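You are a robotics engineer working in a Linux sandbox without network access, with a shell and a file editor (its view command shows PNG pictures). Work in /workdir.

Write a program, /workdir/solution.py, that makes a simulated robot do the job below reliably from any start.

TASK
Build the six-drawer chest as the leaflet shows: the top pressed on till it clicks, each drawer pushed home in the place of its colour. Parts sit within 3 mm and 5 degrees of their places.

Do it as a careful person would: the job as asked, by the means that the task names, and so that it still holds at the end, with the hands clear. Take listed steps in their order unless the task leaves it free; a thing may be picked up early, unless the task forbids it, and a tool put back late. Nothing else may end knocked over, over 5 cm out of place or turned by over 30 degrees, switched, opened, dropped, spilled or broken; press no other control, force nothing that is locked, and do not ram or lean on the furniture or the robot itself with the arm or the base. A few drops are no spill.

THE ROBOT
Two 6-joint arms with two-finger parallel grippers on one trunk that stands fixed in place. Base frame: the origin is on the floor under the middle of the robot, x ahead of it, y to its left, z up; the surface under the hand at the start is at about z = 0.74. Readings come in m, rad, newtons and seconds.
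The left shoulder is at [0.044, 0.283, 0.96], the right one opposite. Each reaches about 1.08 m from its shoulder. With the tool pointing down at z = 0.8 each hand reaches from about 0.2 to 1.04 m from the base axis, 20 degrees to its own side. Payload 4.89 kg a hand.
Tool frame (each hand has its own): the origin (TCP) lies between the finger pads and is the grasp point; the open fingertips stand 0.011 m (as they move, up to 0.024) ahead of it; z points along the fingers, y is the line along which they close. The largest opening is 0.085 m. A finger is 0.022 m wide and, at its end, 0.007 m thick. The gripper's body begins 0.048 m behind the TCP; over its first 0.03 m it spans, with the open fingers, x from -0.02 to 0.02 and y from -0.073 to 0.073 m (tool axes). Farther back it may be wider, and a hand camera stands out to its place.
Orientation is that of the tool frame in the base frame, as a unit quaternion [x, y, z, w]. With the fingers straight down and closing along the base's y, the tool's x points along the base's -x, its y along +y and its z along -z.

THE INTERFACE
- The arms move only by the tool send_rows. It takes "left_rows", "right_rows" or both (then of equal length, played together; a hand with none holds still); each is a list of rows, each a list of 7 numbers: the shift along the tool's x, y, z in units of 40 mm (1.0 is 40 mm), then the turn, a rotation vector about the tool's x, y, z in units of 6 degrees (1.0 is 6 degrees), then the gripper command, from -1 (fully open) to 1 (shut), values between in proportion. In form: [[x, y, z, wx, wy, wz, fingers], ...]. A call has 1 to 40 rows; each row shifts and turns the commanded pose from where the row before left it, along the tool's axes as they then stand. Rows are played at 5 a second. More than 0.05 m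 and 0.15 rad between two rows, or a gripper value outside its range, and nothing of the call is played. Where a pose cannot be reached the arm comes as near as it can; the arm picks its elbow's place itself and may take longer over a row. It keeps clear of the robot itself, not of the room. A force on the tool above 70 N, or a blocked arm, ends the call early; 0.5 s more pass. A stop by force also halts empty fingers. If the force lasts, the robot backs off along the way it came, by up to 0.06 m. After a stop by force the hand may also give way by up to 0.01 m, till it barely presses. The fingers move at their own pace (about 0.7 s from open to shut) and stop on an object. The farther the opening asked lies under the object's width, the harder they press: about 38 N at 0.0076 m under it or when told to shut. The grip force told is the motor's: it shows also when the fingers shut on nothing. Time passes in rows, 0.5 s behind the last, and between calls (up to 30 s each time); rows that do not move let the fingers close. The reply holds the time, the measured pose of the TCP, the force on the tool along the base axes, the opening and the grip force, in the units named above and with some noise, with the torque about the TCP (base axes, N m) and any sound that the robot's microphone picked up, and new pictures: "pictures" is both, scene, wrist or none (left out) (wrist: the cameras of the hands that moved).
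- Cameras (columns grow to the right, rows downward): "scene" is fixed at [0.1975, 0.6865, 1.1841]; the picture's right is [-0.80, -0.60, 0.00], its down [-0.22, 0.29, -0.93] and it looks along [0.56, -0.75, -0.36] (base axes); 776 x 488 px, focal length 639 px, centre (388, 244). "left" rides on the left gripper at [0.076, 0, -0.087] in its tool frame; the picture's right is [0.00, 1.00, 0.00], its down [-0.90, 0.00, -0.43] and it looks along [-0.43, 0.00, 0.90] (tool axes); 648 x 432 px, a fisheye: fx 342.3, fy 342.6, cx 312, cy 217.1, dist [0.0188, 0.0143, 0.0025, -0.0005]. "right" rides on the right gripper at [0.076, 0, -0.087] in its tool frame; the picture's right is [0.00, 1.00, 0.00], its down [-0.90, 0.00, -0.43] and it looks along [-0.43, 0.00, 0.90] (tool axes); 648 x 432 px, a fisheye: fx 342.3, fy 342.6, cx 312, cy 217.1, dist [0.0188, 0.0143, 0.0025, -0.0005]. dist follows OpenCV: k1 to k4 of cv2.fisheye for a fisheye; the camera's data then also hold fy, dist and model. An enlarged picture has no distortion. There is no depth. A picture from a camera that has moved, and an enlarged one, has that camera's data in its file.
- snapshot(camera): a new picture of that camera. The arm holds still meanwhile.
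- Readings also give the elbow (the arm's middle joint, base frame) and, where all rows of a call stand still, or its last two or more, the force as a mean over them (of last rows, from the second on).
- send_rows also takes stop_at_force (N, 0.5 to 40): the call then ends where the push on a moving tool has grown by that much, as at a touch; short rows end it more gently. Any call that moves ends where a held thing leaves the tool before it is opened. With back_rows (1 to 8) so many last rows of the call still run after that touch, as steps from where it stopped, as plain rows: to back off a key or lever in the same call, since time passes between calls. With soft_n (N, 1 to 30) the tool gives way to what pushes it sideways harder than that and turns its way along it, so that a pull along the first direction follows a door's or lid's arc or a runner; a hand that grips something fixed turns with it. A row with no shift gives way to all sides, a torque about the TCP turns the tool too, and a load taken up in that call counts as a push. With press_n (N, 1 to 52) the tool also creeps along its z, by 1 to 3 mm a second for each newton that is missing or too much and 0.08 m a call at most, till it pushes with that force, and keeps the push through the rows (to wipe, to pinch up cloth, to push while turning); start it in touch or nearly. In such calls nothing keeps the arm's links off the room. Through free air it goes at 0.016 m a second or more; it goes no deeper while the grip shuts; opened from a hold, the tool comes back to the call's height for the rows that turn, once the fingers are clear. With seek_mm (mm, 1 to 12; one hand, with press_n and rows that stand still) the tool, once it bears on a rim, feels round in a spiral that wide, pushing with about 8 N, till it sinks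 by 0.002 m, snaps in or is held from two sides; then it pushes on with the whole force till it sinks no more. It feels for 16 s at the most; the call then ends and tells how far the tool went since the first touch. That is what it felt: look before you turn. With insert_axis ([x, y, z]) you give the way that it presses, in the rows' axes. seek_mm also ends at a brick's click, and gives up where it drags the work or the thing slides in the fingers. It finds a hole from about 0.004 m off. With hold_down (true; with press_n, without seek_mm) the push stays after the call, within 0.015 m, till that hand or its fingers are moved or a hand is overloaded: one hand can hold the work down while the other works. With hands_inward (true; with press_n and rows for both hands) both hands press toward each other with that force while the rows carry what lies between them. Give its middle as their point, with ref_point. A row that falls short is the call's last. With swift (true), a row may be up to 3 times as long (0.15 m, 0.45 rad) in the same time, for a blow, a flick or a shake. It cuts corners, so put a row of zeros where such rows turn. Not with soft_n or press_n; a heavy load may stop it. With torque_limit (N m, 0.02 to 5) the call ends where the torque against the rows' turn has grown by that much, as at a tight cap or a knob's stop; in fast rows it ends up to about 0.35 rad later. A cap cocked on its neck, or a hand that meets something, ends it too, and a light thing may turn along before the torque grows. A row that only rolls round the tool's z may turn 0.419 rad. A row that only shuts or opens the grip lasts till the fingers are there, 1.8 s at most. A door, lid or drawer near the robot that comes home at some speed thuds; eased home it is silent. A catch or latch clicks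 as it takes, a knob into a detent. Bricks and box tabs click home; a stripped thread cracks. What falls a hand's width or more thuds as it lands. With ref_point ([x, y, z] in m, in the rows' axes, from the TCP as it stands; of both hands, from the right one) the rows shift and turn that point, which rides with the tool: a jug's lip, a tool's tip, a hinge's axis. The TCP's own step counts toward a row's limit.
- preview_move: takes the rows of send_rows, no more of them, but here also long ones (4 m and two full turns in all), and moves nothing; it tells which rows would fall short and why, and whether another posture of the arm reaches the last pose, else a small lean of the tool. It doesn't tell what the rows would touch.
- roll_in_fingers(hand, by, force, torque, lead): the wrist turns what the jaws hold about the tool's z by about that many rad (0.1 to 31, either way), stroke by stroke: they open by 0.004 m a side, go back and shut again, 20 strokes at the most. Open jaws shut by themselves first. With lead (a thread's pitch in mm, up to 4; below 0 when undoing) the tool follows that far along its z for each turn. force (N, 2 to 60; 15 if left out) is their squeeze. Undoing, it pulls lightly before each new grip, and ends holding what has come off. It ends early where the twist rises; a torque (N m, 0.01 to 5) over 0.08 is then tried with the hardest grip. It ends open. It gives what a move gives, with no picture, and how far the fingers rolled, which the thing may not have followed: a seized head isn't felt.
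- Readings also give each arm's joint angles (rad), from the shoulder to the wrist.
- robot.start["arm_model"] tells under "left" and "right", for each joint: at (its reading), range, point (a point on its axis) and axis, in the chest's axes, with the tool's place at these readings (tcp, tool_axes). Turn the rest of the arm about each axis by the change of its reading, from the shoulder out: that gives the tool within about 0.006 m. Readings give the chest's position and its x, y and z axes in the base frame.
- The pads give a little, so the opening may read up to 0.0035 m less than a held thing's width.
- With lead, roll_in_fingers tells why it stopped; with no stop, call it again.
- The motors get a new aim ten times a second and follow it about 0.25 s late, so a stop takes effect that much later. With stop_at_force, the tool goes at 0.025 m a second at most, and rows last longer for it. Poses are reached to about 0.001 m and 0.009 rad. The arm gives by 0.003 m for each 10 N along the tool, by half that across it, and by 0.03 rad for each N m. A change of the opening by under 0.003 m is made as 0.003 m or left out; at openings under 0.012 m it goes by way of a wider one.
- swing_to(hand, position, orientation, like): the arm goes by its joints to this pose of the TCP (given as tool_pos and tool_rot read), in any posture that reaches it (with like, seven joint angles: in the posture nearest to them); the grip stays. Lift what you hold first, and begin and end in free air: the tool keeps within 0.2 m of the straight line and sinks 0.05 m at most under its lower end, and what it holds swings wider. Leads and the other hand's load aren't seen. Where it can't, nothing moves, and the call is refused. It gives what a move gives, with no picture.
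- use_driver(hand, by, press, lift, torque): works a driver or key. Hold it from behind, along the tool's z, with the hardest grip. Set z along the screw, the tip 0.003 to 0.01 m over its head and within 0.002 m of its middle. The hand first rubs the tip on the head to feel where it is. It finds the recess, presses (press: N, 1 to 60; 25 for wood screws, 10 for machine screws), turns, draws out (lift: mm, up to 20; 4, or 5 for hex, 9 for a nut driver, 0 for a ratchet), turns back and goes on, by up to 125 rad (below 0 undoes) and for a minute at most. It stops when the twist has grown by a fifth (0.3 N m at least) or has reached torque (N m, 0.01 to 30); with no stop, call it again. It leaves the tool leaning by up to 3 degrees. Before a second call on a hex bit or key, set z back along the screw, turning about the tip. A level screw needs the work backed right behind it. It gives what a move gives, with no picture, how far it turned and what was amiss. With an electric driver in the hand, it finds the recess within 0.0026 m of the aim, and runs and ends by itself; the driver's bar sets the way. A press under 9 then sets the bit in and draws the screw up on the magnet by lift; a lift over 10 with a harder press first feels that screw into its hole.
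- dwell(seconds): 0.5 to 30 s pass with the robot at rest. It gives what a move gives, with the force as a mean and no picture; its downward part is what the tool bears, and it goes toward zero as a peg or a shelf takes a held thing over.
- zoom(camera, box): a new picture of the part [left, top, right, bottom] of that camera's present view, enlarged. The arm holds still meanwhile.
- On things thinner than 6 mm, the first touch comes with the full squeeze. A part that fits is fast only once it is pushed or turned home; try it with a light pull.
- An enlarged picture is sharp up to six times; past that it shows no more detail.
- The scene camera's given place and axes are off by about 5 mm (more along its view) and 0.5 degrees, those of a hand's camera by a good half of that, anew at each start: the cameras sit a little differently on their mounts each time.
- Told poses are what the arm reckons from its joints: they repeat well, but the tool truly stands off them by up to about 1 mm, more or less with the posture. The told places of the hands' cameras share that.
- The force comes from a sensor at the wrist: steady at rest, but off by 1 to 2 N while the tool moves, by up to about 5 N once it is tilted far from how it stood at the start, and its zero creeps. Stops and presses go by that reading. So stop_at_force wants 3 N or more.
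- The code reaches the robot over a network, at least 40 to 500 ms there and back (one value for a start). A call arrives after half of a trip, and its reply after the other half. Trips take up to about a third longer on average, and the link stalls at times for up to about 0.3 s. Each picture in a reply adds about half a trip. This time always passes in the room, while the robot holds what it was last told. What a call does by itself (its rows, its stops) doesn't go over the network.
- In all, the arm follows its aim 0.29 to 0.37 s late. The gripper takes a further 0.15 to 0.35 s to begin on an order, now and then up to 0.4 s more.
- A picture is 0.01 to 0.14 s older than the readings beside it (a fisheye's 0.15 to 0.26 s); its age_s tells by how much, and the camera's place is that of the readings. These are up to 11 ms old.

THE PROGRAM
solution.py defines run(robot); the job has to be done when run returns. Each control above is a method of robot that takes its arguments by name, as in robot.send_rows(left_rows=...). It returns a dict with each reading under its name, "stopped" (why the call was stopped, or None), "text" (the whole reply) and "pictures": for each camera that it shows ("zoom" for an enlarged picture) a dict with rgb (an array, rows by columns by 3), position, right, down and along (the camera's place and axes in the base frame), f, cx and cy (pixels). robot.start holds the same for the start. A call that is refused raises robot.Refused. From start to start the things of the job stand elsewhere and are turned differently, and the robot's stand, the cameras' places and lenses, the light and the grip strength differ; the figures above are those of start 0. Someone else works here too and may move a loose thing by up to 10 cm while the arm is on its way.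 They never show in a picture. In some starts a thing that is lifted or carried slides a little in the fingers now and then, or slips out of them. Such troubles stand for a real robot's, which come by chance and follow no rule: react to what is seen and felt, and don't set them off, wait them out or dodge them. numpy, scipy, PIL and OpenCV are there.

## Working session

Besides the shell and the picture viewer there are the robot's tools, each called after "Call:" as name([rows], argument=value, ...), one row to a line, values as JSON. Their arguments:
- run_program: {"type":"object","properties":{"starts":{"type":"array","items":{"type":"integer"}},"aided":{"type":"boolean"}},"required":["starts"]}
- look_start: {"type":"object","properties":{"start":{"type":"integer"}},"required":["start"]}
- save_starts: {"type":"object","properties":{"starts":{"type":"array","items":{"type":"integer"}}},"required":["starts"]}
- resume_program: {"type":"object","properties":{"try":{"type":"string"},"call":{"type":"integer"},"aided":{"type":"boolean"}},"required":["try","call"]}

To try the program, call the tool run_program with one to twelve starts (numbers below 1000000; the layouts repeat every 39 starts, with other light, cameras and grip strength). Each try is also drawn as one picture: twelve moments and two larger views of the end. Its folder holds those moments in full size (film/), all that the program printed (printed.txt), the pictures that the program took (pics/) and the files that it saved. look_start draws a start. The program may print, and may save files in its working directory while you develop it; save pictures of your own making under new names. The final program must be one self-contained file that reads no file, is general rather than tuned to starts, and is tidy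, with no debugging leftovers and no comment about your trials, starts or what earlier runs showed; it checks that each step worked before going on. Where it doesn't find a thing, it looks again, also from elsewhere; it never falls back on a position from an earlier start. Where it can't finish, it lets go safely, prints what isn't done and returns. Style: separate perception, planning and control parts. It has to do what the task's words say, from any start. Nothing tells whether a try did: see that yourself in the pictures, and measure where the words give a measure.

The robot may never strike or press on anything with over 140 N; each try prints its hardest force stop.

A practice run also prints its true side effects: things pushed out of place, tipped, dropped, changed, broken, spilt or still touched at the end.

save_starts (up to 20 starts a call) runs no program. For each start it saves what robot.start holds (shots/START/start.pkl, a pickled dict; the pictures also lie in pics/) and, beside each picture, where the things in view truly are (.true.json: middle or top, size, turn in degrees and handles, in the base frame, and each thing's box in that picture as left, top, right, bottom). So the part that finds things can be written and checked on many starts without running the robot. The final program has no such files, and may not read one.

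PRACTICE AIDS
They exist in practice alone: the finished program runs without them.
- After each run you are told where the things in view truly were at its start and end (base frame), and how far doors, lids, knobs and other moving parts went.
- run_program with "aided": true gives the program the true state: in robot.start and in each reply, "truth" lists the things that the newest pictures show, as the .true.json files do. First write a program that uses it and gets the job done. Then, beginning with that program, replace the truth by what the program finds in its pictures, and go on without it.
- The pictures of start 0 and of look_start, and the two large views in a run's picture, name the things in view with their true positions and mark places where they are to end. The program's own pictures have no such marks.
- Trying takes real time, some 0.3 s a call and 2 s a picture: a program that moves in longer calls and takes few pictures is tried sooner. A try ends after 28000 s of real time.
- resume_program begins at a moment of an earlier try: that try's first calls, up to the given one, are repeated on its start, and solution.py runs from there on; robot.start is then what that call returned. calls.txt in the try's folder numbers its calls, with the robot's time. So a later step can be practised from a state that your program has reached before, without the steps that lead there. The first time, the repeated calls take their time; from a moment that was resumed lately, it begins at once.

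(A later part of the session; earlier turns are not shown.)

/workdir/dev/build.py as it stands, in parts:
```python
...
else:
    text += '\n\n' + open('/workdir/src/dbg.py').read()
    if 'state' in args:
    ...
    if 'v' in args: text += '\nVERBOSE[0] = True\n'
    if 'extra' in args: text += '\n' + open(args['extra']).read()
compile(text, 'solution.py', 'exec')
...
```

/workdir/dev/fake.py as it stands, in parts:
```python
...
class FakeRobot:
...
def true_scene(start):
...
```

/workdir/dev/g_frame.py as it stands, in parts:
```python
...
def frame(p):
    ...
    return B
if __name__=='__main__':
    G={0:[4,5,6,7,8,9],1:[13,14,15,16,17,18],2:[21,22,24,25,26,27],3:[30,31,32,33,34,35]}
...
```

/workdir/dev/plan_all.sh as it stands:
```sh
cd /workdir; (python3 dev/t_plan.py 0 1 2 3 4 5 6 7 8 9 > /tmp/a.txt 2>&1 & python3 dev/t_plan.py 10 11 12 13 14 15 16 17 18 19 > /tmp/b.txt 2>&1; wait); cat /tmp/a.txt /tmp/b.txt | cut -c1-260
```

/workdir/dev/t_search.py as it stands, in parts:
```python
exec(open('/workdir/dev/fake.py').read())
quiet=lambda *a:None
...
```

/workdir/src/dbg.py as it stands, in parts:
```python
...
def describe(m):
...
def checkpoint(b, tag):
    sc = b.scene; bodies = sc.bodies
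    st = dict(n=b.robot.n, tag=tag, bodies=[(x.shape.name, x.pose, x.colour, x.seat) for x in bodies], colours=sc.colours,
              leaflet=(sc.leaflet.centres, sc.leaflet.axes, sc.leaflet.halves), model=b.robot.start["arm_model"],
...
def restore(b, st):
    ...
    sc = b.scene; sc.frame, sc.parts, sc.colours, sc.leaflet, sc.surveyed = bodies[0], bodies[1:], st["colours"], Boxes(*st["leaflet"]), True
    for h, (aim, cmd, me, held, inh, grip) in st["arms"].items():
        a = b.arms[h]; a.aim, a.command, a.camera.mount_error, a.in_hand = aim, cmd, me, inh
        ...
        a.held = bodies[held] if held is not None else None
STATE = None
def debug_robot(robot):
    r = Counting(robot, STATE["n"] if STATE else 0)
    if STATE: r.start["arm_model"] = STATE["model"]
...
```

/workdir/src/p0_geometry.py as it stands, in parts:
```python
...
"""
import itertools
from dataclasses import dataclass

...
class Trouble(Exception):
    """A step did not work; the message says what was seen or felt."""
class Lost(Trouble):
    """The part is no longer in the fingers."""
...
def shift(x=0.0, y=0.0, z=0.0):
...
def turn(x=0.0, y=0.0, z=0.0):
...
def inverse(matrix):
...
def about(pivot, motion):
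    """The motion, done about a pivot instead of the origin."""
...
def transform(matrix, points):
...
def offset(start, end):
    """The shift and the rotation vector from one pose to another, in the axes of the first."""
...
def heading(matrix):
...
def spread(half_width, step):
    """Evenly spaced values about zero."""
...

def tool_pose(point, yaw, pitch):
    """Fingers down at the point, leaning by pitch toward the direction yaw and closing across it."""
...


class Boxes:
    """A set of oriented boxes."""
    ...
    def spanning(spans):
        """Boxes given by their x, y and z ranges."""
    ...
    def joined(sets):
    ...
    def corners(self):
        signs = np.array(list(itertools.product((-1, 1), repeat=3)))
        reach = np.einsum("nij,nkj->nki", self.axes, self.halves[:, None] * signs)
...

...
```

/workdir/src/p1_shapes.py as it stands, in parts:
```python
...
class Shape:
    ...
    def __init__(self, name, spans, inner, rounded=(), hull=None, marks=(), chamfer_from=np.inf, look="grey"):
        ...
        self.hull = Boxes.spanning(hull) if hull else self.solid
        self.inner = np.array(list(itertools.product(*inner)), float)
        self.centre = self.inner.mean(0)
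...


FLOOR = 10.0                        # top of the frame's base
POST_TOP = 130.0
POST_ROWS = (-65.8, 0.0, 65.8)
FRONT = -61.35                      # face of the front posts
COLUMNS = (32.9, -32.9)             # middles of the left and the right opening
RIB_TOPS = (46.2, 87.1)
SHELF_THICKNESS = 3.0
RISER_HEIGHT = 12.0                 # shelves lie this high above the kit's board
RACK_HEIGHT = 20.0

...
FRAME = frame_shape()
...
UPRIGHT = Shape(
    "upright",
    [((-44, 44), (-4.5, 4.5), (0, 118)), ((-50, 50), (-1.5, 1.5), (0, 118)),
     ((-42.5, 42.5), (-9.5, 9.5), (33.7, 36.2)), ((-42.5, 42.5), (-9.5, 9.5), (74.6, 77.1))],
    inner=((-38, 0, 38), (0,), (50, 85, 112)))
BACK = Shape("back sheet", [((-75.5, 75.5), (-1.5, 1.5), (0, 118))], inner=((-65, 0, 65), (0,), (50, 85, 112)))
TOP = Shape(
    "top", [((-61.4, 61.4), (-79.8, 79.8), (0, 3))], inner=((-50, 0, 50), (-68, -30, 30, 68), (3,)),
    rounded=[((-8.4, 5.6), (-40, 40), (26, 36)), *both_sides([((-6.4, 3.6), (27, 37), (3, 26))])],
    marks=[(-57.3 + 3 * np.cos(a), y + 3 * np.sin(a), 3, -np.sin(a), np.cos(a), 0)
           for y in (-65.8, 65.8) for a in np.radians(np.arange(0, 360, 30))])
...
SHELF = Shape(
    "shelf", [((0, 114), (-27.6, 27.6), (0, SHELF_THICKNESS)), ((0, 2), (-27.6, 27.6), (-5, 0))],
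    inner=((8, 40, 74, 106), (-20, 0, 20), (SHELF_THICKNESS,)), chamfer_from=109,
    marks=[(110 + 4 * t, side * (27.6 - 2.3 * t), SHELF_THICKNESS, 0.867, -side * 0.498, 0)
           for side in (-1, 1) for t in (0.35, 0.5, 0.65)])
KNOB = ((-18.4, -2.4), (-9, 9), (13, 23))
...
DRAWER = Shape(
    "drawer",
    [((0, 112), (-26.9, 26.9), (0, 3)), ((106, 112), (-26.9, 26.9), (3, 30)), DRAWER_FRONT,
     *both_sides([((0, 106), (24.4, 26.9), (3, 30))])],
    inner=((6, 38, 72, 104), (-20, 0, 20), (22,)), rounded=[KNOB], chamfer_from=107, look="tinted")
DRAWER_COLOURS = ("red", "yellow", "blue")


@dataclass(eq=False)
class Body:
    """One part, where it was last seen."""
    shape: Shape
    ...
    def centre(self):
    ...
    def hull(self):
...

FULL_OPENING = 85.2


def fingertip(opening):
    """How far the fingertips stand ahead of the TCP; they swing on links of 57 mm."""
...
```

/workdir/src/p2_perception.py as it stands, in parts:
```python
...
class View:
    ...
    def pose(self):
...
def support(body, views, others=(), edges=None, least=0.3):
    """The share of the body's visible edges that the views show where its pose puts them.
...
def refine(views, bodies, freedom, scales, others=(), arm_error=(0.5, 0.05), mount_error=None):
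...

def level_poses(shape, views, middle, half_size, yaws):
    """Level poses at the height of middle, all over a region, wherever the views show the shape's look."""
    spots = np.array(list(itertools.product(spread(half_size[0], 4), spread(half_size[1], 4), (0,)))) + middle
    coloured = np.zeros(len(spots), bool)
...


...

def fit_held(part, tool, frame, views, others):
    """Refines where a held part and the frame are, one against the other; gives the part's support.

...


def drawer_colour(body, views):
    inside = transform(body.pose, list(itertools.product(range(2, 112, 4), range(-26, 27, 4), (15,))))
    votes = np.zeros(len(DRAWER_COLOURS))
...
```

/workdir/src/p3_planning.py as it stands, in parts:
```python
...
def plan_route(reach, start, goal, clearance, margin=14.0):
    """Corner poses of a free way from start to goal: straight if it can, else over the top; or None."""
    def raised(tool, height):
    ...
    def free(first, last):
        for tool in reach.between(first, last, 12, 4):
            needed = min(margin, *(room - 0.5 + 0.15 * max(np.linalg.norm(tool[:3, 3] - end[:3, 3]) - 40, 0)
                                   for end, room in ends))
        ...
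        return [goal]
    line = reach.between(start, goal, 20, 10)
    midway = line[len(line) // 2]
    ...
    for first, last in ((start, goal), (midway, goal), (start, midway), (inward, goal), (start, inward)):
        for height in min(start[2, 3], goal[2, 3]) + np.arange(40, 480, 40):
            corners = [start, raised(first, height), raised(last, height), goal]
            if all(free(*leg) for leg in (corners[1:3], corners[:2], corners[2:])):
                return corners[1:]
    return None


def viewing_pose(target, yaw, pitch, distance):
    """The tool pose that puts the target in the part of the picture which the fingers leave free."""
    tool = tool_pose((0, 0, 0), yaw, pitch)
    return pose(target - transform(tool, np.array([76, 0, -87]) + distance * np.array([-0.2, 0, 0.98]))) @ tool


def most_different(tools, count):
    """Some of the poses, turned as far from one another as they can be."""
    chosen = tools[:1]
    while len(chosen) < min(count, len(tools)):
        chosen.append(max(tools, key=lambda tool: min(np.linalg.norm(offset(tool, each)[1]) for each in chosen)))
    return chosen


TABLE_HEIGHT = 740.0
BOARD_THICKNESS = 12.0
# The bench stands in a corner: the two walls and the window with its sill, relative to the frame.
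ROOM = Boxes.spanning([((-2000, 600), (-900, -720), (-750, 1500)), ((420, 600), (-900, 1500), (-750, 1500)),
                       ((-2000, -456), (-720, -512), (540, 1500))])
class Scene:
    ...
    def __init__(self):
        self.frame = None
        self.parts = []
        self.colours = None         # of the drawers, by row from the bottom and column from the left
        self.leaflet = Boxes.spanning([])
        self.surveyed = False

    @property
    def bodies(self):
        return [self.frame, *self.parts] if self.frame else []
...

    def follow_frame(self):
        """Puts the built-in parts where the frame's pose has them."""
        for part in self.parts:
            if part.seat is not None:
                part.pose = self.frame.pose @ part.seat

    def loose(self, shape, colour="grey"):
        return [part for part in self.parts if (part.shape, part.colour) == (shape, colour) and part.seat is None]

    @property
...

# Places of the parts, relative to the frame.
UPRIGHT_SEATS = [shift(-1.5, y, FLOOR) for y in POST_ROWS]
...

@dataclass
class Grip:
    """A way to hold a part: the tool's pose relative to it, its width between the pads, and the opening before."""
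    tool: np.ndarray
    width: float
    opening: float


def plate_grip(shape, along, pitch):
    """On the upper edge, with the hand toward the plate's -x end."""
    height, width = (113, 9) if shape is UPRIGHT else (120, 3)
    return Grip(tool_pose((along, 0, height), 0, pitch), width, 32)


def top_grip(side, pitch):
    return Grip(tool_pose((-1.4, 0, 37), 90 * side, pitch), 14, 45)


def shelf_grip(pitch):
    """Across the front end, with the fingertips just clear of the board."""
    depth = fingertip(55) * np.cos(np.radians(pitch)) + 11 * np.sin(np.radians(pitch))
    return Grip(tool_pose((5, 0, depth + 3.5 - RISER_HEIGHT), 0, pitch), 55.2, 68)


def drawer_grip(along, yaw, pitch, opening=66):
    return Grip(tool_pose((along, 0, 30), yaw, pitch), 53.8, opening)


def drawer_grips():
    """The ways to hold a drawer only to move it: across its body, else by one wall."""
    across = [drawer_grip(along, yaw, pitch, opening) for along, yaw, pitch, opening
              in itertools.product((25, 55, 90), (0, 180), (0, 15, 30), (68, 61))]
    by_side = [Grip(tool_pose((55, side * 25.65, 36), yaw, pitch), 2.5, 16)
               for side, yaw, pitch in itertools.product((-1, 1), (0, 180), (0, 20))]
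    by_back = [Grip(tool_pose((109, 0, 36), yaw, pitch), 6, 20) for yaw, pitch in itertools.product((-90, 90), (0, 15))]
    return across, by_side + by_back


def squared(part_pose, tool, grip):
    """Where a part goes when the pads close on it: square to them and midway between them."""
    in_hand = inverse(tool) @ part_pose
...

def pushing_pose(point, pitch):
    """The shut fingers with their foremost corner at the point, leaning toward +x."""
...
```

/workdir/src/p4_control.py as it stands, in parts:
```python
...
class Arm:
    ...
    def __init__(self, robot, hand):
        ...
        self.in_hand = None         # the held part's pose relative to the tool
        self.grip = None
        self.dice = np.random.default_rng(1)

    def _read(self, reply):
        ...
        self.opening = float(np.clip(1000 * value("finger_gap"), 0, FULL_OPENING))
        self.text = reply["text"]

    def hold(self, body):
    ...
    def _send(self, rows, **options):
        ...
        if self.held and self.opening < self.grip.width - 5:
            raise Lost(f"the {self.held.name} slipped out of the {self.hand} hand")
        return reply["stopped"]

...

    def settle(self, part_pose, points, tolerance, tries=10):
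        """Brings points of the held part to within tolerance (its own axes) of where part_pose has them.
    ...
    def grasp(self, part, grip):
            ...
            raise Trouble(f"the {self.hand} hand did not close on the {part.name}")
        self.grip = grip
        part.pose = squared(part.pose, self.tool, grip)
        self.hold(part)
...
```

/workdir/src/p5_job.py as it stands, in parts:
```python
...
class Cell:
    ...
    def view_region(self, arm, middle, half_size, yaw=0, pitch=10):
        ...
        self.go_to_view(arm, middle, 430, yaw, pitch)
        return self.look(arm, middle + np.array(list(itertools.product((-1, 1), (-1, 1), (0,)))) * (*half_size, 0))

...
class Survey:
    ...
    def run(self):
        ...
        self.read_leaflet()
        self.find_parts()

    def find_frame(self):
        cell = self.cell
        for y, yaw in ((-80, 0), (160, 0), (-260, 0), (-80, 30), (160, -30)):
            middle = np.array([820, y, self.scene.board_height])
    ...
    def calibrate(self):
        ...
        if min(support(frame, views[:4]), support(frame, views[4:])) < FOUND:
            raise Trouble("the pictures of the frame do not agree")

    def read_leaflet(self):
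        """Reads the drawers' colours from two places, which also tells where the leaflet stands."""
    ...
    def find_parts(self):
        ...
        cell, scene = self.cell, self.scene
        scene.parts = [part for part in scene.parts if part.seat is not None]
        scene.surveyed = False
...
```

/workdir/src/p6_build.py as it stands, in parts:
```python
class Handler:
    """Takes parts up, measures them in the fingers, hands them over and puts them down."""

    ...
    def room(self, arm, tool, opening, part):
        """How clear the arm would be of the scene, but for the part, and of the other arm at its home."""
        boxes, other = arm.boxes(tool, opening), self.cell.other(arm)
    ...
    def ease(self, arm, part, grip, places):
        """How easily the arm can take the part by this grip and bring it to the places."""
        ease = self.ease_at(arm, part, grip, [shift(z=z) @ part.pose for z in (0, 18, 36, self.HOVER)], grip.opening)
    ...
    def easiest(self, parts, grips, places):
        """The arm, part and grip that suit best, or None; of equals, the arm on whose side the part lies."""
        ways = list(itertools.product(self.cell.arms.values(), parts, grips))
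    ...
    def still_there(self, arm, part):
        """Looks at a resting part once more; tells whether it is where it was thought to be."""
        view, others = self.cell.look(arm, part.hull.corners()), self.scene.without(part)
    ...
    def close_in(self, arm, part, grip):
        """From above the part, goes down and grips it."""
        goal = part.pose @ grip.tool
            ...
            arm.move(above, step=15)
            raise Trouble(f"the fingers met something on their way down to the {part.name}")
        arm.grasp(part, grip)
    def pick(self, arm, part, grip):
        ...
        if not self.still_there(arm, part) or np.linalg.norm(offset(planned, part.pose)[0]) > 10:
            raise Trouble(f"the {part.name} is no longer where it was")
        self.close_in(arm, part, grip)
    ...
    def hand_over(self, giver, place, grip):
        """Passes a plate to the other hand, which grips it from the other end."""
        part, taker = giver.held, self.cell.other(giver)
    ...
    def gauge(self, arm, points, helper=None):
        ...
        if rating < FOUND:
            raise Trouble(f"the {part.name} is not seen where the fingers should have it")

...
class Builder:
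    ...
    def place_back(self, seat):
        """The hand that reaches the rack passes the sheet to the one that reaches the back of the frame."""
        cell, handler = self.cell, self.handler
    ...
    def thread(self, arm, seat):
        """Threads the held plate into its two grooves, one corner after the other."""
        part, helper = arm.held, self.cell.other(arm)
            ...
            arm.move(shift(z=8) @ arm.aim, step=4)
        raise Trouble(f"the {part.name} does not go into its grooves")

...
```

View /workdir/start0/pics/000_scene.png

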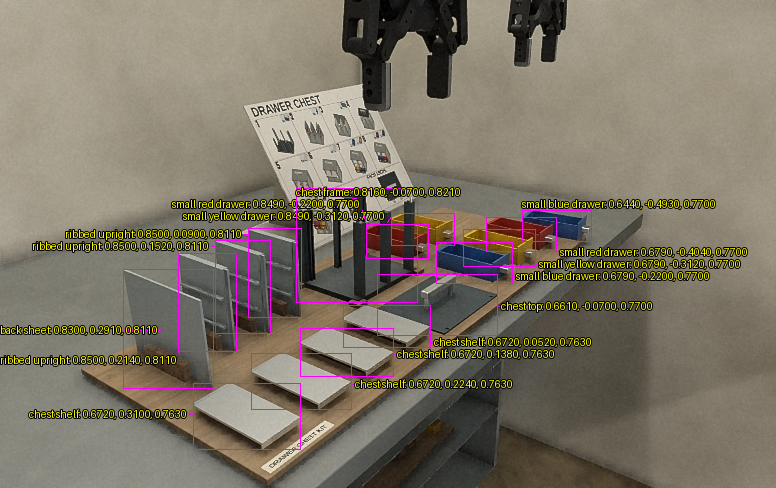

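View /workdir/runs/012_start1/d018_gauge_yellow_drawer.jpg

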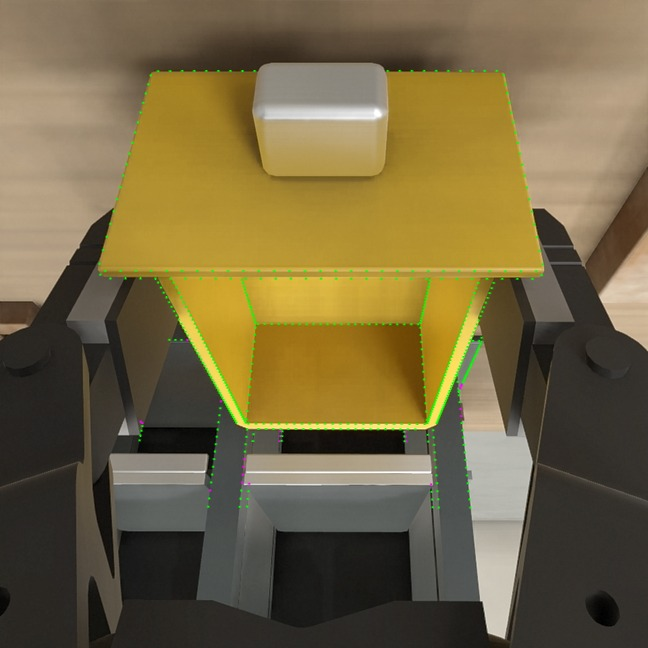

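```bash
cd /workdir; grep -v "^\[ *[0-9]*\]     #" runs/012_start1/log.txt | cut -c1-220 | head -120; cat runs/012_start1/printed.txt | tail -40 | cut -c1-250
```

```text
[ 314] CHECKPOINT call 121 t=None surveyed
[ 314] STEP place_back [54.6  0.  10. ] ()
[ 314]   eases [6.3, -5.5]
[ 325]   still there back sheet 1.0 (-0.74 0.12 0.19 | 0.08 0.02 -0.07)
[ 362]   gauge back sheet 0.95 moved (-0.89 0.82 0.72 | -0.04 0.53 0.26) frame (867.28 -119.73 752.73 | 0.07 0.08 -0.10)
[ 362]         part in frame (-216.23 118.26 151.82 | -0.03 0.57 90.58)
[ 384] CHECKPOINT call 140 t=333.3 handed over
[ 401]   gauge back sheet 0.75 moved (1.41 0.16 2.05 | 0.05 -0.82 0.00) frame (866.70 -118.63 752.84 | 0.07 0.08 -0.00)
[ 401]         part in frame (54.89 -0.76 147.03 | 0.12 -1.95 90.07)
[ 409]   gauge back sheet 0.87 moved (-2.65 -0.29 -2.68 | -0.13 0.87 -0.02) frame (866.68 -118.93 752.92 | 0.07 0.08 0.03)
[ 409]         part in frame (54.69 -1.07 131.21 | -0.09 -0.65 89.99)
[ 412]   settled after 1 [[-0.37, -0.23, -0.18], [-0.37, -0.15, -0.34]]
[ 416]   stage -4.5 False [[-73.96, -0.41, -4.4], [76.99, -0.24, -0.3]] [-0.56  0.27 -3.35]
[ 419]   stage -4.5 False [[-75.06, -0.31, -4.5], [75.89, -0.14, -0.4]] [-0.5   0.55 -3.63]
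[ 423]   stage -7 False [[-76.04, -0.17, -6.96], [74.96, -0.1, -6.96]] [-0.62 -0.42 -4.22]
[ 431]   stage -20 False [[-75.66, -0.28, -19.96], [75.34, -0.21, -19.96]] [-0.59 -0.71 -3.36]
[ 442]   down 9 False (-0.44 0.28 8.40 | -0.05 -0.11 -0.08) [-0.6   0.52 -4.24]
[ 448] CHECKPOINT call 155 t=368.9 placed
[ 448] STEP place_top [  0.   0. 130.] ()
[ 448]   eases [-80.8, -52.1, -24.6, -80.8, -109.9, -10.6, 3.1, 0.7, -13.4, 3.1, 5.4, 6.2]
[ 460]   still there top 0.91 (-0.11 0.99 -0.19 | -0.00 -0.00 -0.01)
[ 460]   marks top [0.   0.46]
[ 498]   gauge top 0.91 moved (-0.06 2.63 -1.12 | 2.11 0.00 0.08) frame (866.20 -119.02 752.97 | 0.07 0.08 -0.03)
[ 498]         part in frame (0.00 2.55 148.68 | 2.07 -0.17 -0.24)
[ 502]   settled after 2 [[0.23, -0.55, -0.31], [-0.25, -0.55, -0.3]]
[ 502] CHECKPOINT call 170 t=417.0 top hovering
[ 507]   down True (0.41 -0.25 1.01 | 0.00 -0.01 0.21) [-1.4 -0.3 -2.6]
[ 512]   down True (0.77 0.01 0.72 | 0.24 -0.25 0.16) [-1.7  0.2  0. ]
[ 518]   down False (0.13 0.30 0.02 | 0.24 -0.19 -0.15) [-2.74  2.74 19.5 ]
[ 523]   gauge top 0.94 moved (-0.14 -0.48 -0.17 | -0.31 0.03 -0.10) frame (866.67 -119.27 752.81 | 0.07 0.08 0.21)
[ 523]         part in frame (-0.48 0.07 130.00 | -0.07 -0.16 -0.50)
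[ 530] CHECKPOINT call 177 t=434.4 placed
[ 530] STEP place_shelf [-61.35  32.9   46.2 ] ()
[ 530]   eases [2.8, 2.8, 2.7, 2.8, 2.6, 2.7, 2.7, -3.8]
[ 541]   still there shelf 1.0 (0.66 0.05 -0.36 | 0.00 -0.00 0.05)
[ 541]   marks shelf [1. 0.]
[ 559]   gauge shelf 0.99 moved (1.12 -0.43 0.02 | 0.06 3.77 0.43) frame (866.68 -119.44 752.99 | 0.07 0.08 0.01)
[ 559]         part in frame (-193.86 31.50 47.91 | 0.03 3.95 0.67)
[ 561]   settled after 1 [[0.5, -0.35, -0.1], [0.5, -0.17, -0.02]]
[ 568]   slid False (-27.80 -0.57 1.53 | 0.07 -0.04 0.09) [0.47 0.23 0.56]
[ 585]   pushed False [-0.2 -0.8  0.6] [0.9  0.45 1.31]
[ 588] CHECKPOINT call 196 t=484.7 placed
[ 588] STEP place_shelf [-61.35 -32.9   46.2 ] ()
[ 588]   eases [2.8, 2.8, 2.7, 2.6, 2.7, 2.7]
[ 593]   still there shelf 1.0 (0.28 0.20 -0.02 | -0.00 -0.00 0.00)
[ 593]   marks shelf [1. 0.]
[ 612]   gauge shelf 0.99 moved (1.17 -0.13 0.18 | 0.04 -0.10 0.36) frame (866.81 -119.99 752.80 | 0.07 0.08 0.01)
[ 612]         part in frame (-193.48 -32.50 48.06 | -0.13 -0.07 0.68)
[ 620]   settled after 3 [[0.63, 0.25, -0.33], [0.63, 0.46, 0.24]]
[ 631]   slid False (-27.57 -0.65 2.60 | 0.01 -0.29 0.25) [-0.12  0.39  4.2 ]
[ 648]   pushed False [0.  0.1 0.1] [0.6  0.27 0.71]
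[ 651] CHECKPOINT call 216 t=531.8 placed
[ 651] STEP place_shelf [-61.35  32.9   87.1 ] ()
[ 651]   eases [2.8, 2.7, 2.7, 2.7]
[ 657]   still there shelf 1.0 (0.15 0.16 -0.03 | -0.00 -0.00 -0.04)
[ 657]   marks shelf [1. 0.]
[ 673]   gauge shelf 1.0 moved (1.09 -0.23 -0.21 | 0.02 -0.01 0.41) frame (866.53 -119.80 753.25 | 0.07 0.08 -0.04)
[ 673]         part in frame (-194.17 31.95 88.22 | -0.01 -0.09 0.70)
[ 682]   settled after 4 [[-0.09, -0.4, -0.14], [-0.09, -0.46, -0.46]]
[ 686]   slid True (-93.09 -0.18 2.19 | -0.01 0.16 -0.03) [0.6 0.1 0.3]
[ 693]   gauge shelf 0.98 moved (-0.08 -0.29 0.01 | -0.14 2.52 -0.11) frame (866.86 -119.96 753.26 | 0.07 0.08 -0.26)
[ 693]         part in frame (-195.88 32.79 89.33 | -0.16 2.68 0.09)
[ 697]   settled after 2 [[0.37, 0.15, -0.39], [0.36, -0.17, -0.47]]
[ 705]   slid False (-27.93 -0.03 3.04 | 0.17 0.04 -0.16) [1.03 0.5  1.17]
[ 719]   pushed False [-0.3 -0.1 -0.3] [1.11 0.04 1.01]
[ 721] CHECKPOINT call 242 t=588.8 placed
[ 721] STEP place_shelf [-61.35 -32.9   87.1 ] ()
[ 721]   eases [2.7, 2.7]
[ 726]   still there shelf 1.0 (0.97 -0.09 -0.15 | -0.00 -0.00 0.01)
[ 726]   marks shelf [1. 0.]
[ 741]   gauge shelf 0.99 moved (0.65 -0.37 -0.26 | 0.07 -0.19 0.76) frame (867.52 -119.66 752.82 | 0.07 0.08 0.19)
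[ 741]         part in frame (-194.59 -32.55 89.73 | -0.08 -0.52 0.43)
[ 743]   settled after 1 [[0.44, -0.03, 0.29], [0.44, -0.05, 0.39]]
[ 752]   slid False (-26.96 0.26 1.42 | 0.06 -0.05 -0.01) [1.01 0.44 0.73]
[ 770]   pushed False [-0.1 -1.   0.1] [1.1  0.57 1.33]
[ 772] CHECKPOINT call 260 t=630.0 placed
[ 772] STEP place_drawer [-61.35  32.9   10.  ] ('yellow', 0.65)
[ 772]   eases [-135.9, -135.9, -36.9, -36.9, 6.4, 6.4, -0.7, 3.1]
[ 785]   still there yellow drawer 1.0 (0.61 -0.65 -0.61 | 0.00 -0.00 -0.04)
[ 808]   gauge yellow drawer 1.0 moved (0.78 0.02 -0.17 | 0.12 -0.01 0.06) frame (866.66 -119.44 752.11 | 0.07 0.08 0.04)
[ 808]         part in frame (-193.43 31.83 11.03 | 0.00 -0.09 0.24)
[ 813]   settled after 2 [[-0.15, 0.31, -0.17], [-0.15, -0.1, -0.25]]
[ 816]   slid True (-112.61 -0.44 0.13 | 0.08 0.15 -0.10) [-2.9  1.1 -1.5]
[ 821]   gauge yellow drawer 0.99 moved (-0.00 -0.14 -0.06 | -0.02 -0.02 -0.05) frame (866.35 -119.55 751.98 | 0.07 0.08 -0.03)
[ 821]         part in frame (-195.24 33.34 11.13 | 0.08 0.02 -0.19)
[ 836]   settled after 6 [[-0.1, -0.44, 0.17], [-0.11, 0.07, -0.31]]
[ 839]   slid True (-112.40 -0.19 0.33 | 0.01 0.24 0.15) [-3.   0.7 -1.2]
[ 844]   gauge yellow drawer 1.0 moved (0.32 -0.03 -0.52 | -0.08 -0.04 0.06) frame (866.26 -119.73 751.83 | 0.07 0.08 -0.10)
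[ 844]         part in frame (-194.59 33.33 10.63 | -0.08 -0.16 0.28)
[ 861]   settled after 7 [[0.28, 0.39, 0.34], [0.28, 0.1, 0.37]]
[ 865]   slid True (-111.92 0.40 0.10 | 0.13 -0.02 -0.15) [-1.9  0.8 -2. ]
[ 870]   gauge yellow drawer 1.0 moved (-0.48 -0.15 0.31 | 0.01 0.07 0.03) frame (866.16 -119.62 751.74 | 0.07 0.08 0.01)
[ 870]         part in frame (-195.68 32.46 12.27 | -0.32 0.05 0.27)
[ 878]   settled after 3 [[-0.69, -0.14, 0.27], [-0.69, 0.31, -0.04]]
[ 881]   slid True (-112.29 -0.49 0.64 | -0.07 0.16 0.20) [-2.2  0.9 -1.8]
Traceback (most recent call last):
  File "solution.py", line 1545, in run
    place(seat, *details)
    ~~~~~^^^^^^^^^^^^^^^^
  File "solution.py", line 1476, in place_drawer
    self.slide_in(arm, seat, 134, 43, lift)
    ~~~~~~~~~~~~~^^^^^^^^^^^^^^^^^^^^^^^^^^
  File "solution.py", line 1507, in slide_in
    raise Trouble(f"the {part.name} does not go into its opening")
<run_path>.Trouble: the yellow drawer does not go into its opening
```

```bash
cd /workdir; grep -n "heard" runs/012_start1/log.txt | cut -c1-300; grep -n "#17[1-7] " runs/012_start1/log.txt | cut -c1-200
cat > /tmp/r.py <<'EOF'
src=open('/workdir/dev/t_plan.py').read().split('for start in map')
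exec(src[0])
_travel=Cell.travel
def travel(s,arm,goal):
    try: _travel(s,arm,goal)
    except Trouble:
        c=s.clearance_for(arm); print('start',describe(arm.aim),c(arm.aim),'goal',describe(goal),c(goal),arm.reach.spare(goal), 'yaw', heading(goal@turn(y=180)), 'frame', s.scene.frame.pose[:3,3])
        for z in (0,40,80,120,160): 
            t=shift(z=z)@goal; print(z,c(t),arm.reach.spare(t),arm.boxes(t).clearance(s.scene.walls))
        for t in arm.reach.between(arm.aim,goal,40,15): print(t[:3,3].round(),round(c(t),1),round(arm.reach.spare(t)),round(arm.boxes(t).clearance(s.scene.walls)))
        raise
Cell.travel=travel
exec('for start in map'+src[1])
EOF
python3 /tmp/r.py 6 13
```

```text
70:[ 518]     #173 t=428 right [ 865.1 -120.3  921.4] err [ 0.   0.1 12. ] [ 0.2 -0.2  0.1] F [-2.7  2.7 19.5] T [0.21, 0.02, -0.04] gap 14.1 | heard: snap
66:[ 507]     #171 t=421 right [ 865.5 -120.7  922.4] err [0. 0. 0.] [0. 0. 0.] F [-1.4 -0.3 -2.6] T [0.1, -0.12, -0.09] gap 14.1 | stopped in row 14 (right hand): the force on the tool changed by as 
68:[ 512]     #172 t=424 right [ 865.7 -120.6  922.1] err [0. 0. 0.] [0. 0. 0.] F [-1.7  0.2  0. ] T [0.08, -0.1, -0.04] gap 14.1 | stopped in row 14 (right hand): the force on the tool changed by as 
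70:[ 518]     #173 t=428 right [ 865.1 -120.3  921.4] err [ 0.   0.1 12. ] [ 0.2 -0.2  0.1] F [-2.7  2.7 19.5] T [0.21, 0.02, -0.04] gap 14.1 | heard: snap
74:[ 528]     #176 t=432 right [ 865.1 -120.4  921.4] err [ 0.  0. 12.] [ 0.2 -0.2  0.1] F [-0.5  0.1 -2.2] T [0.12, -0.02, -0.02] gap 45.1 | 
75:[ 530]     #177 t=434 right [ 865.  -120.7  948.7] err [-0.1 -0.3 -0.7] [-0.2  0.3  0.3] F [-0.7 -0.1 -1.5] T [0.1, -0.04, -0.04] gap 45.1 | 
start (663.17 12.90 793.79 | 180.00 35.00 180.00) 21.43441328551461 goal (820.86 -450.15 837.00 | 180.00 25.00 -44.00) 28.810493328318103 57.375636431441535 yaw 136.0 frame [816. -20. 752.]
0 28.810493328318103 57.375636431441535 47.26560930900541
40 43.36169020327252 49.17270955455626 43.36169020327252
80 42.300973760907475 38.971589490248675 42.300973760907475
120 43.50306845196382 26.85065458416807 43.50306845196382
160 45.0 12.897808210889934 47.26560930900541
[675. -23. 797.] 21.8 281 60
[687. -58. 800.] 23.4 285 60
[700. -94. 804.] 9.6 285 60
[ 712. -130.  807.] 11.8 280 60
[ 724. -165.  810.] 3.9 270 60
[ 736. -201.  814.] 9.6 256 60
[ 748. -236.  817.] 12.2 237 60
[ 760. -272.  820.] 14.2 214 51
[ 772. -308.  824.] 25.9 188 32
[ 784. -343.  827.] 13.9 159 14
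[ 797. -379.  830.] 0.5 127 1
[ 809. -415.  834.] 15.8 93 16
[ 821. -450.  837.] 28.8 57 47
6 15 FAIL place_drawer [-61.35 -32.9   10.  ] ('blue', 0.65) the right arm has no free way to [ 821. -450.  837.] ['  eases [3.8, 3.8, -0.9, -0.9, 4.0, 4.0, 4.2, 4.2]']
start (663.17 12.90 793.79 | 180.00 35.00 180.00) 21.43441328551461 goal (879.03 -434.84 837.00 | 180.00 25.00 -84.00) 28.810493328318103 69.43516538285053 yaw 96.00000000000001 frame [816. -20. 752.]
0 28.810493328318103 69.43516538285053 35.305418046574175
40 33.763894774666966 62.17670594283345 33.763894774666966
80 30.23146203456863 52.86365144093088 30.23146203456863
120 29.478720307253184 41.57099454405807 29.478720307253184
160 30.70816850159462 28.384865115055163 30.70816850159462
[680. -22. 797.] 23.2 280 60
[696. -56. 800.] 25.5 285 60
[713. -90. 804.] 11.0 285 60
[ 730. -125.  807.] 7.8 281 60
[ 746. -159.  810.] 8.6 272 60
[ 763. -194.  814.] 9.5 259 60
[ 779. -228.  817.] 15.7 242 60
[ 796. -263.  820.] 18.0 221 47
[ 813. -297.  824.] 26.7 196 27
[ 829. -332.  827.] 8.2 169 8
[ 846. -366.  830.] -4.3 138 -4
[ 862. -400.  834.] 13.3 105 13
[ 879. -435.  837.] 28.8 69 35
13 15 FAIL place_drawer [-61.35 -32.9   10.  ] ('blue', 0.65) the right arm has no free way to [ 879. -435.  837.] ['  eases [3.8, 3.8, -336.0, -336.0, 4.0, 4.0, 4.2, 4.2]']
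```

```bash
cd /workdir; cp -r src /tmp/src_before_recovery; python3 - <<'EOF'
import re
def sub(path, old, new, count=1):
    s=open(path).read(); assert s.count(old)>=1, (path, old[:60]); open(path,'w').write(s.replace(old,new,count))

# ---------------- geometry
sub('src/p0_geometry.py','import itertools\n','import copy\nimport itertools\n')
sub('src/p0_geometry.py','''def tool_pose(point''','''def grid(*values):
    """All combinations of the values, one to a row."""
    return np.array(list(itertools.product(*values)), float)


def tool_pose(point''')
sub('src/p0_geometry.py','signs = np.array(list(itertools.product((-1, 1), repeat=3)))','signs = grid((-1, 1), (-1, 1), (-1, 1))')
sub('src/p1_shapes.py','self.inner = np.array(list(itertools.product(*inner)), float)','self.inner = grid(*inner)')

# ---------------- shapes
sub('src/p1_shapes.py','''FULL_OPENING = 85.2
''','''def assembled(parts):
    """The shape of the frame with parts built in; of theirs, it has the edges that have no play."""
    shape = copy.copy(FRAME)
    shape.solid = Boxes.joined([FRAME.solid, *(part.shape.solid.at(part.seat) for part in parts)])
    for part in parts:
        if part.shape in (TOP, SHELF):
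            edges = part.shape.edges[part.shape.edges[:, 4] > 0.999]
            shape.edges = np.vstack([shape.edges, edges + (*part.seat[:3, 3], 0, 0, 0)])
    return shape


FULL_OPENING = 85.2
''')

# ---------------- perception
s=open('src/p2_perception.py').read()
a=s.index('def fit_held'); b=s.index('def drawer_colour')
s=s[:a]+'''def fit_to_chest(part, spreads, pivot, starts, chest, views, others):
    """Refines where a part and the chest are, one against the other; gives the part's support.

    The starting poses are tried in turn till one fits well; else the best is kept.
    """
    freedom = {part: (spreads, pivot), chest: ((1, 1, 0.6, FIXED, FIXED, 0.4), (0, 0, 0))}
    datum, fits = chest.pose, []
    for start in starts:
        part.pose, chest.pose = start, datum
        refine(views, [part, chest], freedom, (*COARSE_TO_FINE, 0.12, 0.12), others)
        fits.append((support(part, views, [chest, *others], least=0.08), part.pose, chest.pose))
        if fits[-1][0] >= SURE:
            break
    debug_print("    fits", [round(fit[0], 2) for fit in fits])  # DBG
    rating, part.pose, chest.pose = max(fits, key=lambda fit: fit[0])
    return rating


def fit_held(part, tool, chest, views, others):
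    """Fits a held part, which can slide along the pads and turn about their normal, but hardly otherwise."""
    def starts():
        yield tool @ in_hand
        poses = np.array([tool @ shift(x, 0, z) @ turn(y=angle) @ in_hand
                          for x, z, angle in grid(spread(15, 2.5), spread(15, 2.5), spread(24, 1.5))])
        scores = sum(outline_scores(part.shape.outline, poses, view, 1.5) for view in views)
        yield from itertools.islice(distinct(part.shape, poses[np.argsort(-scores)], 4), 4)

    in_hand = inverse(tool) @ part.pose
    normal = np.abs(in_hand[1, :3])
    spreads = (*(3.0 - 2.6 * normal), *(0.6 + 3.4 * normal))
    return fit_to_chest(part, spreads, inverse(in_hand)[:3, 3], starts(), chest, views, others)


def fit_inserted(part, seat, outward, distances, chest, views, others):
    """Fits a part that stands out of its seat by about one of the distances."""
    starts = [chest.pose @ seat @ pose(distance * outward) for distance in distances]
    spreads = (*(0.8 + 3 * np.abs(outward)), 0.6, 0.6, 0.8)
    return fit_to_chest(part, spreads, part.shape.centre, starts, chest, views, others)


'''+s[b:]
s=s.replace('''def level_poses(''','''def distinct(shape, poses, apart):
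    """Yields the poses in their order, but for those that lie near an earlier one."""
    while len(poses):
        yield poses[0]
        ends = placed(shape.inner[[0, -1]], poses)
        poses = poses[np.linalg.norm(ends - ends[0], axis=2).max(1) > apart]


def level_poses(''')
s=s.replace('np.array(list(itertools.product(spread(half_size[0], 4), spread(half_size[1], 4), (0,)))) + middle','grid(spread(half_size[0], 4), spread(half_size[1], 4), (0,)) + middle')
s=s.replace('list(itertools.product(range(2, 112, 4), range(-26, 27, 4), (15,)))','grid(range(2, 112, 4), range(-26, 27, 4), (15,))')
open('src/p2_perception.py','w').write(s)

# ---------------- planning
s=open('src/p3_planning.py').read()
a=s.index('    line = reach.between(start, goal, 20, 10)'); b=s.index('def viewing_pose')
s=s[:a]+'''    for height in min(start[2, 3], goal[2, 3]) + np.arange(40, 480, 40):
        corners = [start, raised(start, height), raised(goal, height), goal]
        if all(free(*leg) for leg in (corners[1:3], corners[:2], corners[2:])):
            return corners[1:]
    return detour(reach, start, goal, free)


def detour(reach, start, goal, free, tries=60):
    """Grows free ways out of both ends, through random corners above the line between them, till two meet."""
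    dice = np.random.default_rng(0)
    line = reach.between(start, goal, 20, 10)
    outward, back = [[start]], [[goal]]
    for _ in range(tries):
        place, stance = (line[dice.choice((0, -1, dice.integers(len(line))))] for _ in range(2))
        corner = pose(place[:3, 3] + dice.uniform((-120, -120, 20), (40, 120, 240)), stance[:3, :3])
        joins = [next((way for way in ways[:8] if free(way[-1], corner)), None) for ways in (outward, back)]
        if all(joins):
            return [*joins[0][1:], corner, *joins[1][::-1]]
        for ways, way in zip((outward, back), joins):
            if way:
                ways.append([*way, corner])
    return None


'''+s[b:]
s=s.replace('''    """Corner poses of a free way from start to goal: straight if it can, else over the top; or None."""''','''    """Corner poses of a free way from start to goal: straight, over the top or by a detour; else None."""''')
s=s.replace('''        for tool in reach.between(first, last, 12, 4):
''','''        tools = reach.between(first, last, 12, 4)
        for tool in tools[::-4] + tools:
''')
s=s.replace('''        self.frame = None
''','''        self.frame = None
        self.datum = None           # the frame's pose as the survey found it
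''')
s=s.replace('''        self.surveyed = False

''','''        self.stands = Boxes.spanning([])
        self.surveyed = False

''',1)
s=s.replace('''    def follow_frame(self):
        """Puts the built-in parts where the frame's pose has them."""
        for part in self.parts:
            if part.seat is not None:
                part.pose = self.frame.pose @ part.seat

    def loose(self, shape, colour="grey"):
        return [part for part in self.parts if (part.shape, part.colour) == (shape, colour) and part.seat is None]
''','''    def built_in(self, *ignored):
        return [part for part in self.parts if part.seat is not None and part not in ignored]

    def loose(self, *ignored):
        return [part for part in self.parts if part.seat is None and part not in ignored]

    def chest(self, *ignored):
        """The frame with what is built into it, as one body."""
        return Body(assembled(self.built_in(*ignored)), self.datum)

    def move_frame(self, frame_pose):
        self.frame.pose = frame_pose
        for part in self.built_in():
            part.pose = frame_pose @ part.seat
''')
a=s.index('# Places of the parts'); b=s.index('@dataclass\nclass Grip')
s=s[:a]+'''@dataclass
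class Step:
    """One part to build in: its seat relative to the frame, and the height of the opening above the seat."""
    title: str
    shape: Shape
    seat: np.ndarray
    colour: str = "grey"
    headroom: float = np.inf

    @property
    def outward(self):
        """The way out of the seat."""
        return np.array((-1, 0, 0) if self.shape in (SHELF, DRAWER) else (0, 0, 1))

    def suits(self, part):
        return (part.shape, part.colour) == (self.shape, self.colour)


def leaflet_steps(colours):
    """The steps in the leaflet's order, with the drawers' colours by row and column."""
    sides = list(zip(("left", "right"), COLUMNS))
    steps = [Step(f"the {side} upright", UPRIGHT, shift(-1.5, y, FLOOR))
             for side, y in zip(("right", "middle", "left"), POST_ROWS)]
    steps.append(Step("the back sheet", BACK, shift(54.6, 0, FLOOR) @ turn(z=90)))
    steps.append(Step("the top", TOP, shift(z=POST_TOP)))
    for row, z in zip(("lower", "upper"), RIB_TOPS):
        steps += [Step(f"the {row} {side} shelf", SHELF, shift(FRONT, y, z)) for side, y in sides]
    floors, ceilings = (FLOOR, *np.add(RIB_TOPS, SHELF_THICKNESS)), (*np.subtract(RIB_TOPS, LIP), POST_TOP)
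    for row, pair, floor, ceiling in zip(("bottom", "middle", "top"), colours, floors, ceilings):
        steps += [Step(f"the {row} {side} drawer", DRAWER, shift(FRONT, y, floor), colour, ceiling - floor)
                  for (side, y), colour in zip(sides, pair)]
    return steps


def feeding_path(step, end):
    """Poses, relative to the seat, that feed a shelf or a drawer in till it stands out by end.

    A shelf goes in well above its ribs. A drawer has little room under the lip of the shelf
    above: tilted, it tucks its upper rear edge under the lip, and then lifts the lower one in.
    """
    if step.shape is SHELF:
        return [shift(-out, 0, 7) for out in (134, 120, end)]
    low = min(step.headroom - 31.5, 2.0)
    return [shift(x, 0, z) @ turn(y=tilt) @ shift(-112) for x, z, tilt in (
        (-26, low, 10), (-11, low, 10), (-2.2, low, 10), (-2.2, 1.9, 10), (4, 1.7, 5), (14, 1.2, 0), (112 - end, 1.2, 0))]


def lane(step):
    """The space in front of an opening that a part and the fingers need, relative to the frame."""
    return Boxes.spanning([((-170, 0), (-52, 52), (-12, 60))]).at(step.seat)


'''+s[b:]
a=s.index('def pushing_pose')
s=s[:a]+'''def pushing_poses(shape):
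    """Ways for the shut fingers to touch a part so as to push it home, relative to the part."""
    def corner_at(point, yaw, pitch):
        return tool_pose(point, yaw, pitch) @ shift(11 * np.sign(pitch), 0, -fingertip(0))

    if shape is SHELF:
        return [corner_at((0, 0, -1), 0, 35)]
    if shape is DRAWER:
        return [corner_at((KNOB[0][0], 0, np.mean(KNOB[2])), 0, 35)]
    point, yaws = ((-1.4, 0, 36), (90, -90)) if shape is TOP else ((0, 0, 118), (0, 180))
    return [tool_pose(point, yaw, pitch) @ shift(-11 * np.sign(pitch), 0, -fingertip(0))
            for pitch in (0, 12, 24, 36) for yaw in yaws]
'''
open('src/p3_planning.py','w').write(s)
sub('src/p1_shapes.py','SHELF_THICKNESS = 3.0\n','SHELF_THICKNESS = 3.0\nLIP = 5.0                           # hangs down from a shelf\'s front edge\n')
sub('src/p1_shapes.py','((0, 2), (-27.6, 27.6), (-5, 0))','((0, 2), (-27.6, 27.6), (-LIP, 0))')

# ---------------- control
sub('src/p4_control.py','''        self.grip = None
''','''        self.grip = None
        self.taken_from = None      # where the held part rested
''')
sub('src/p4_control.py','''        self.text = reply["text"]
''','''        self.clicked = any(sound in reply["text"].partition("heard:")[2] for sound in ("snap", "click"))
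''')
sub('src/p4_control.py','''            raise Lost(f"the {self.held.name} slipped out of the {self.hand} hand")
''','''            name, self.held = self.held.name, None
            raise Lost(f"the {name} slipped out of the {self.hand} hand")
''')
sub('src/p4_control.py','''        self.grip = grip
        part.pose''','''        self.grip, self.taken_from = grip, part.pose
        part.pose''')
sub('src/p4_control.py','''    def settle(self''','''    def press(self, way, force):
        """Aims so far into what the tool touches, then eases off again; tells whether something clicked."""
        start = self.aim
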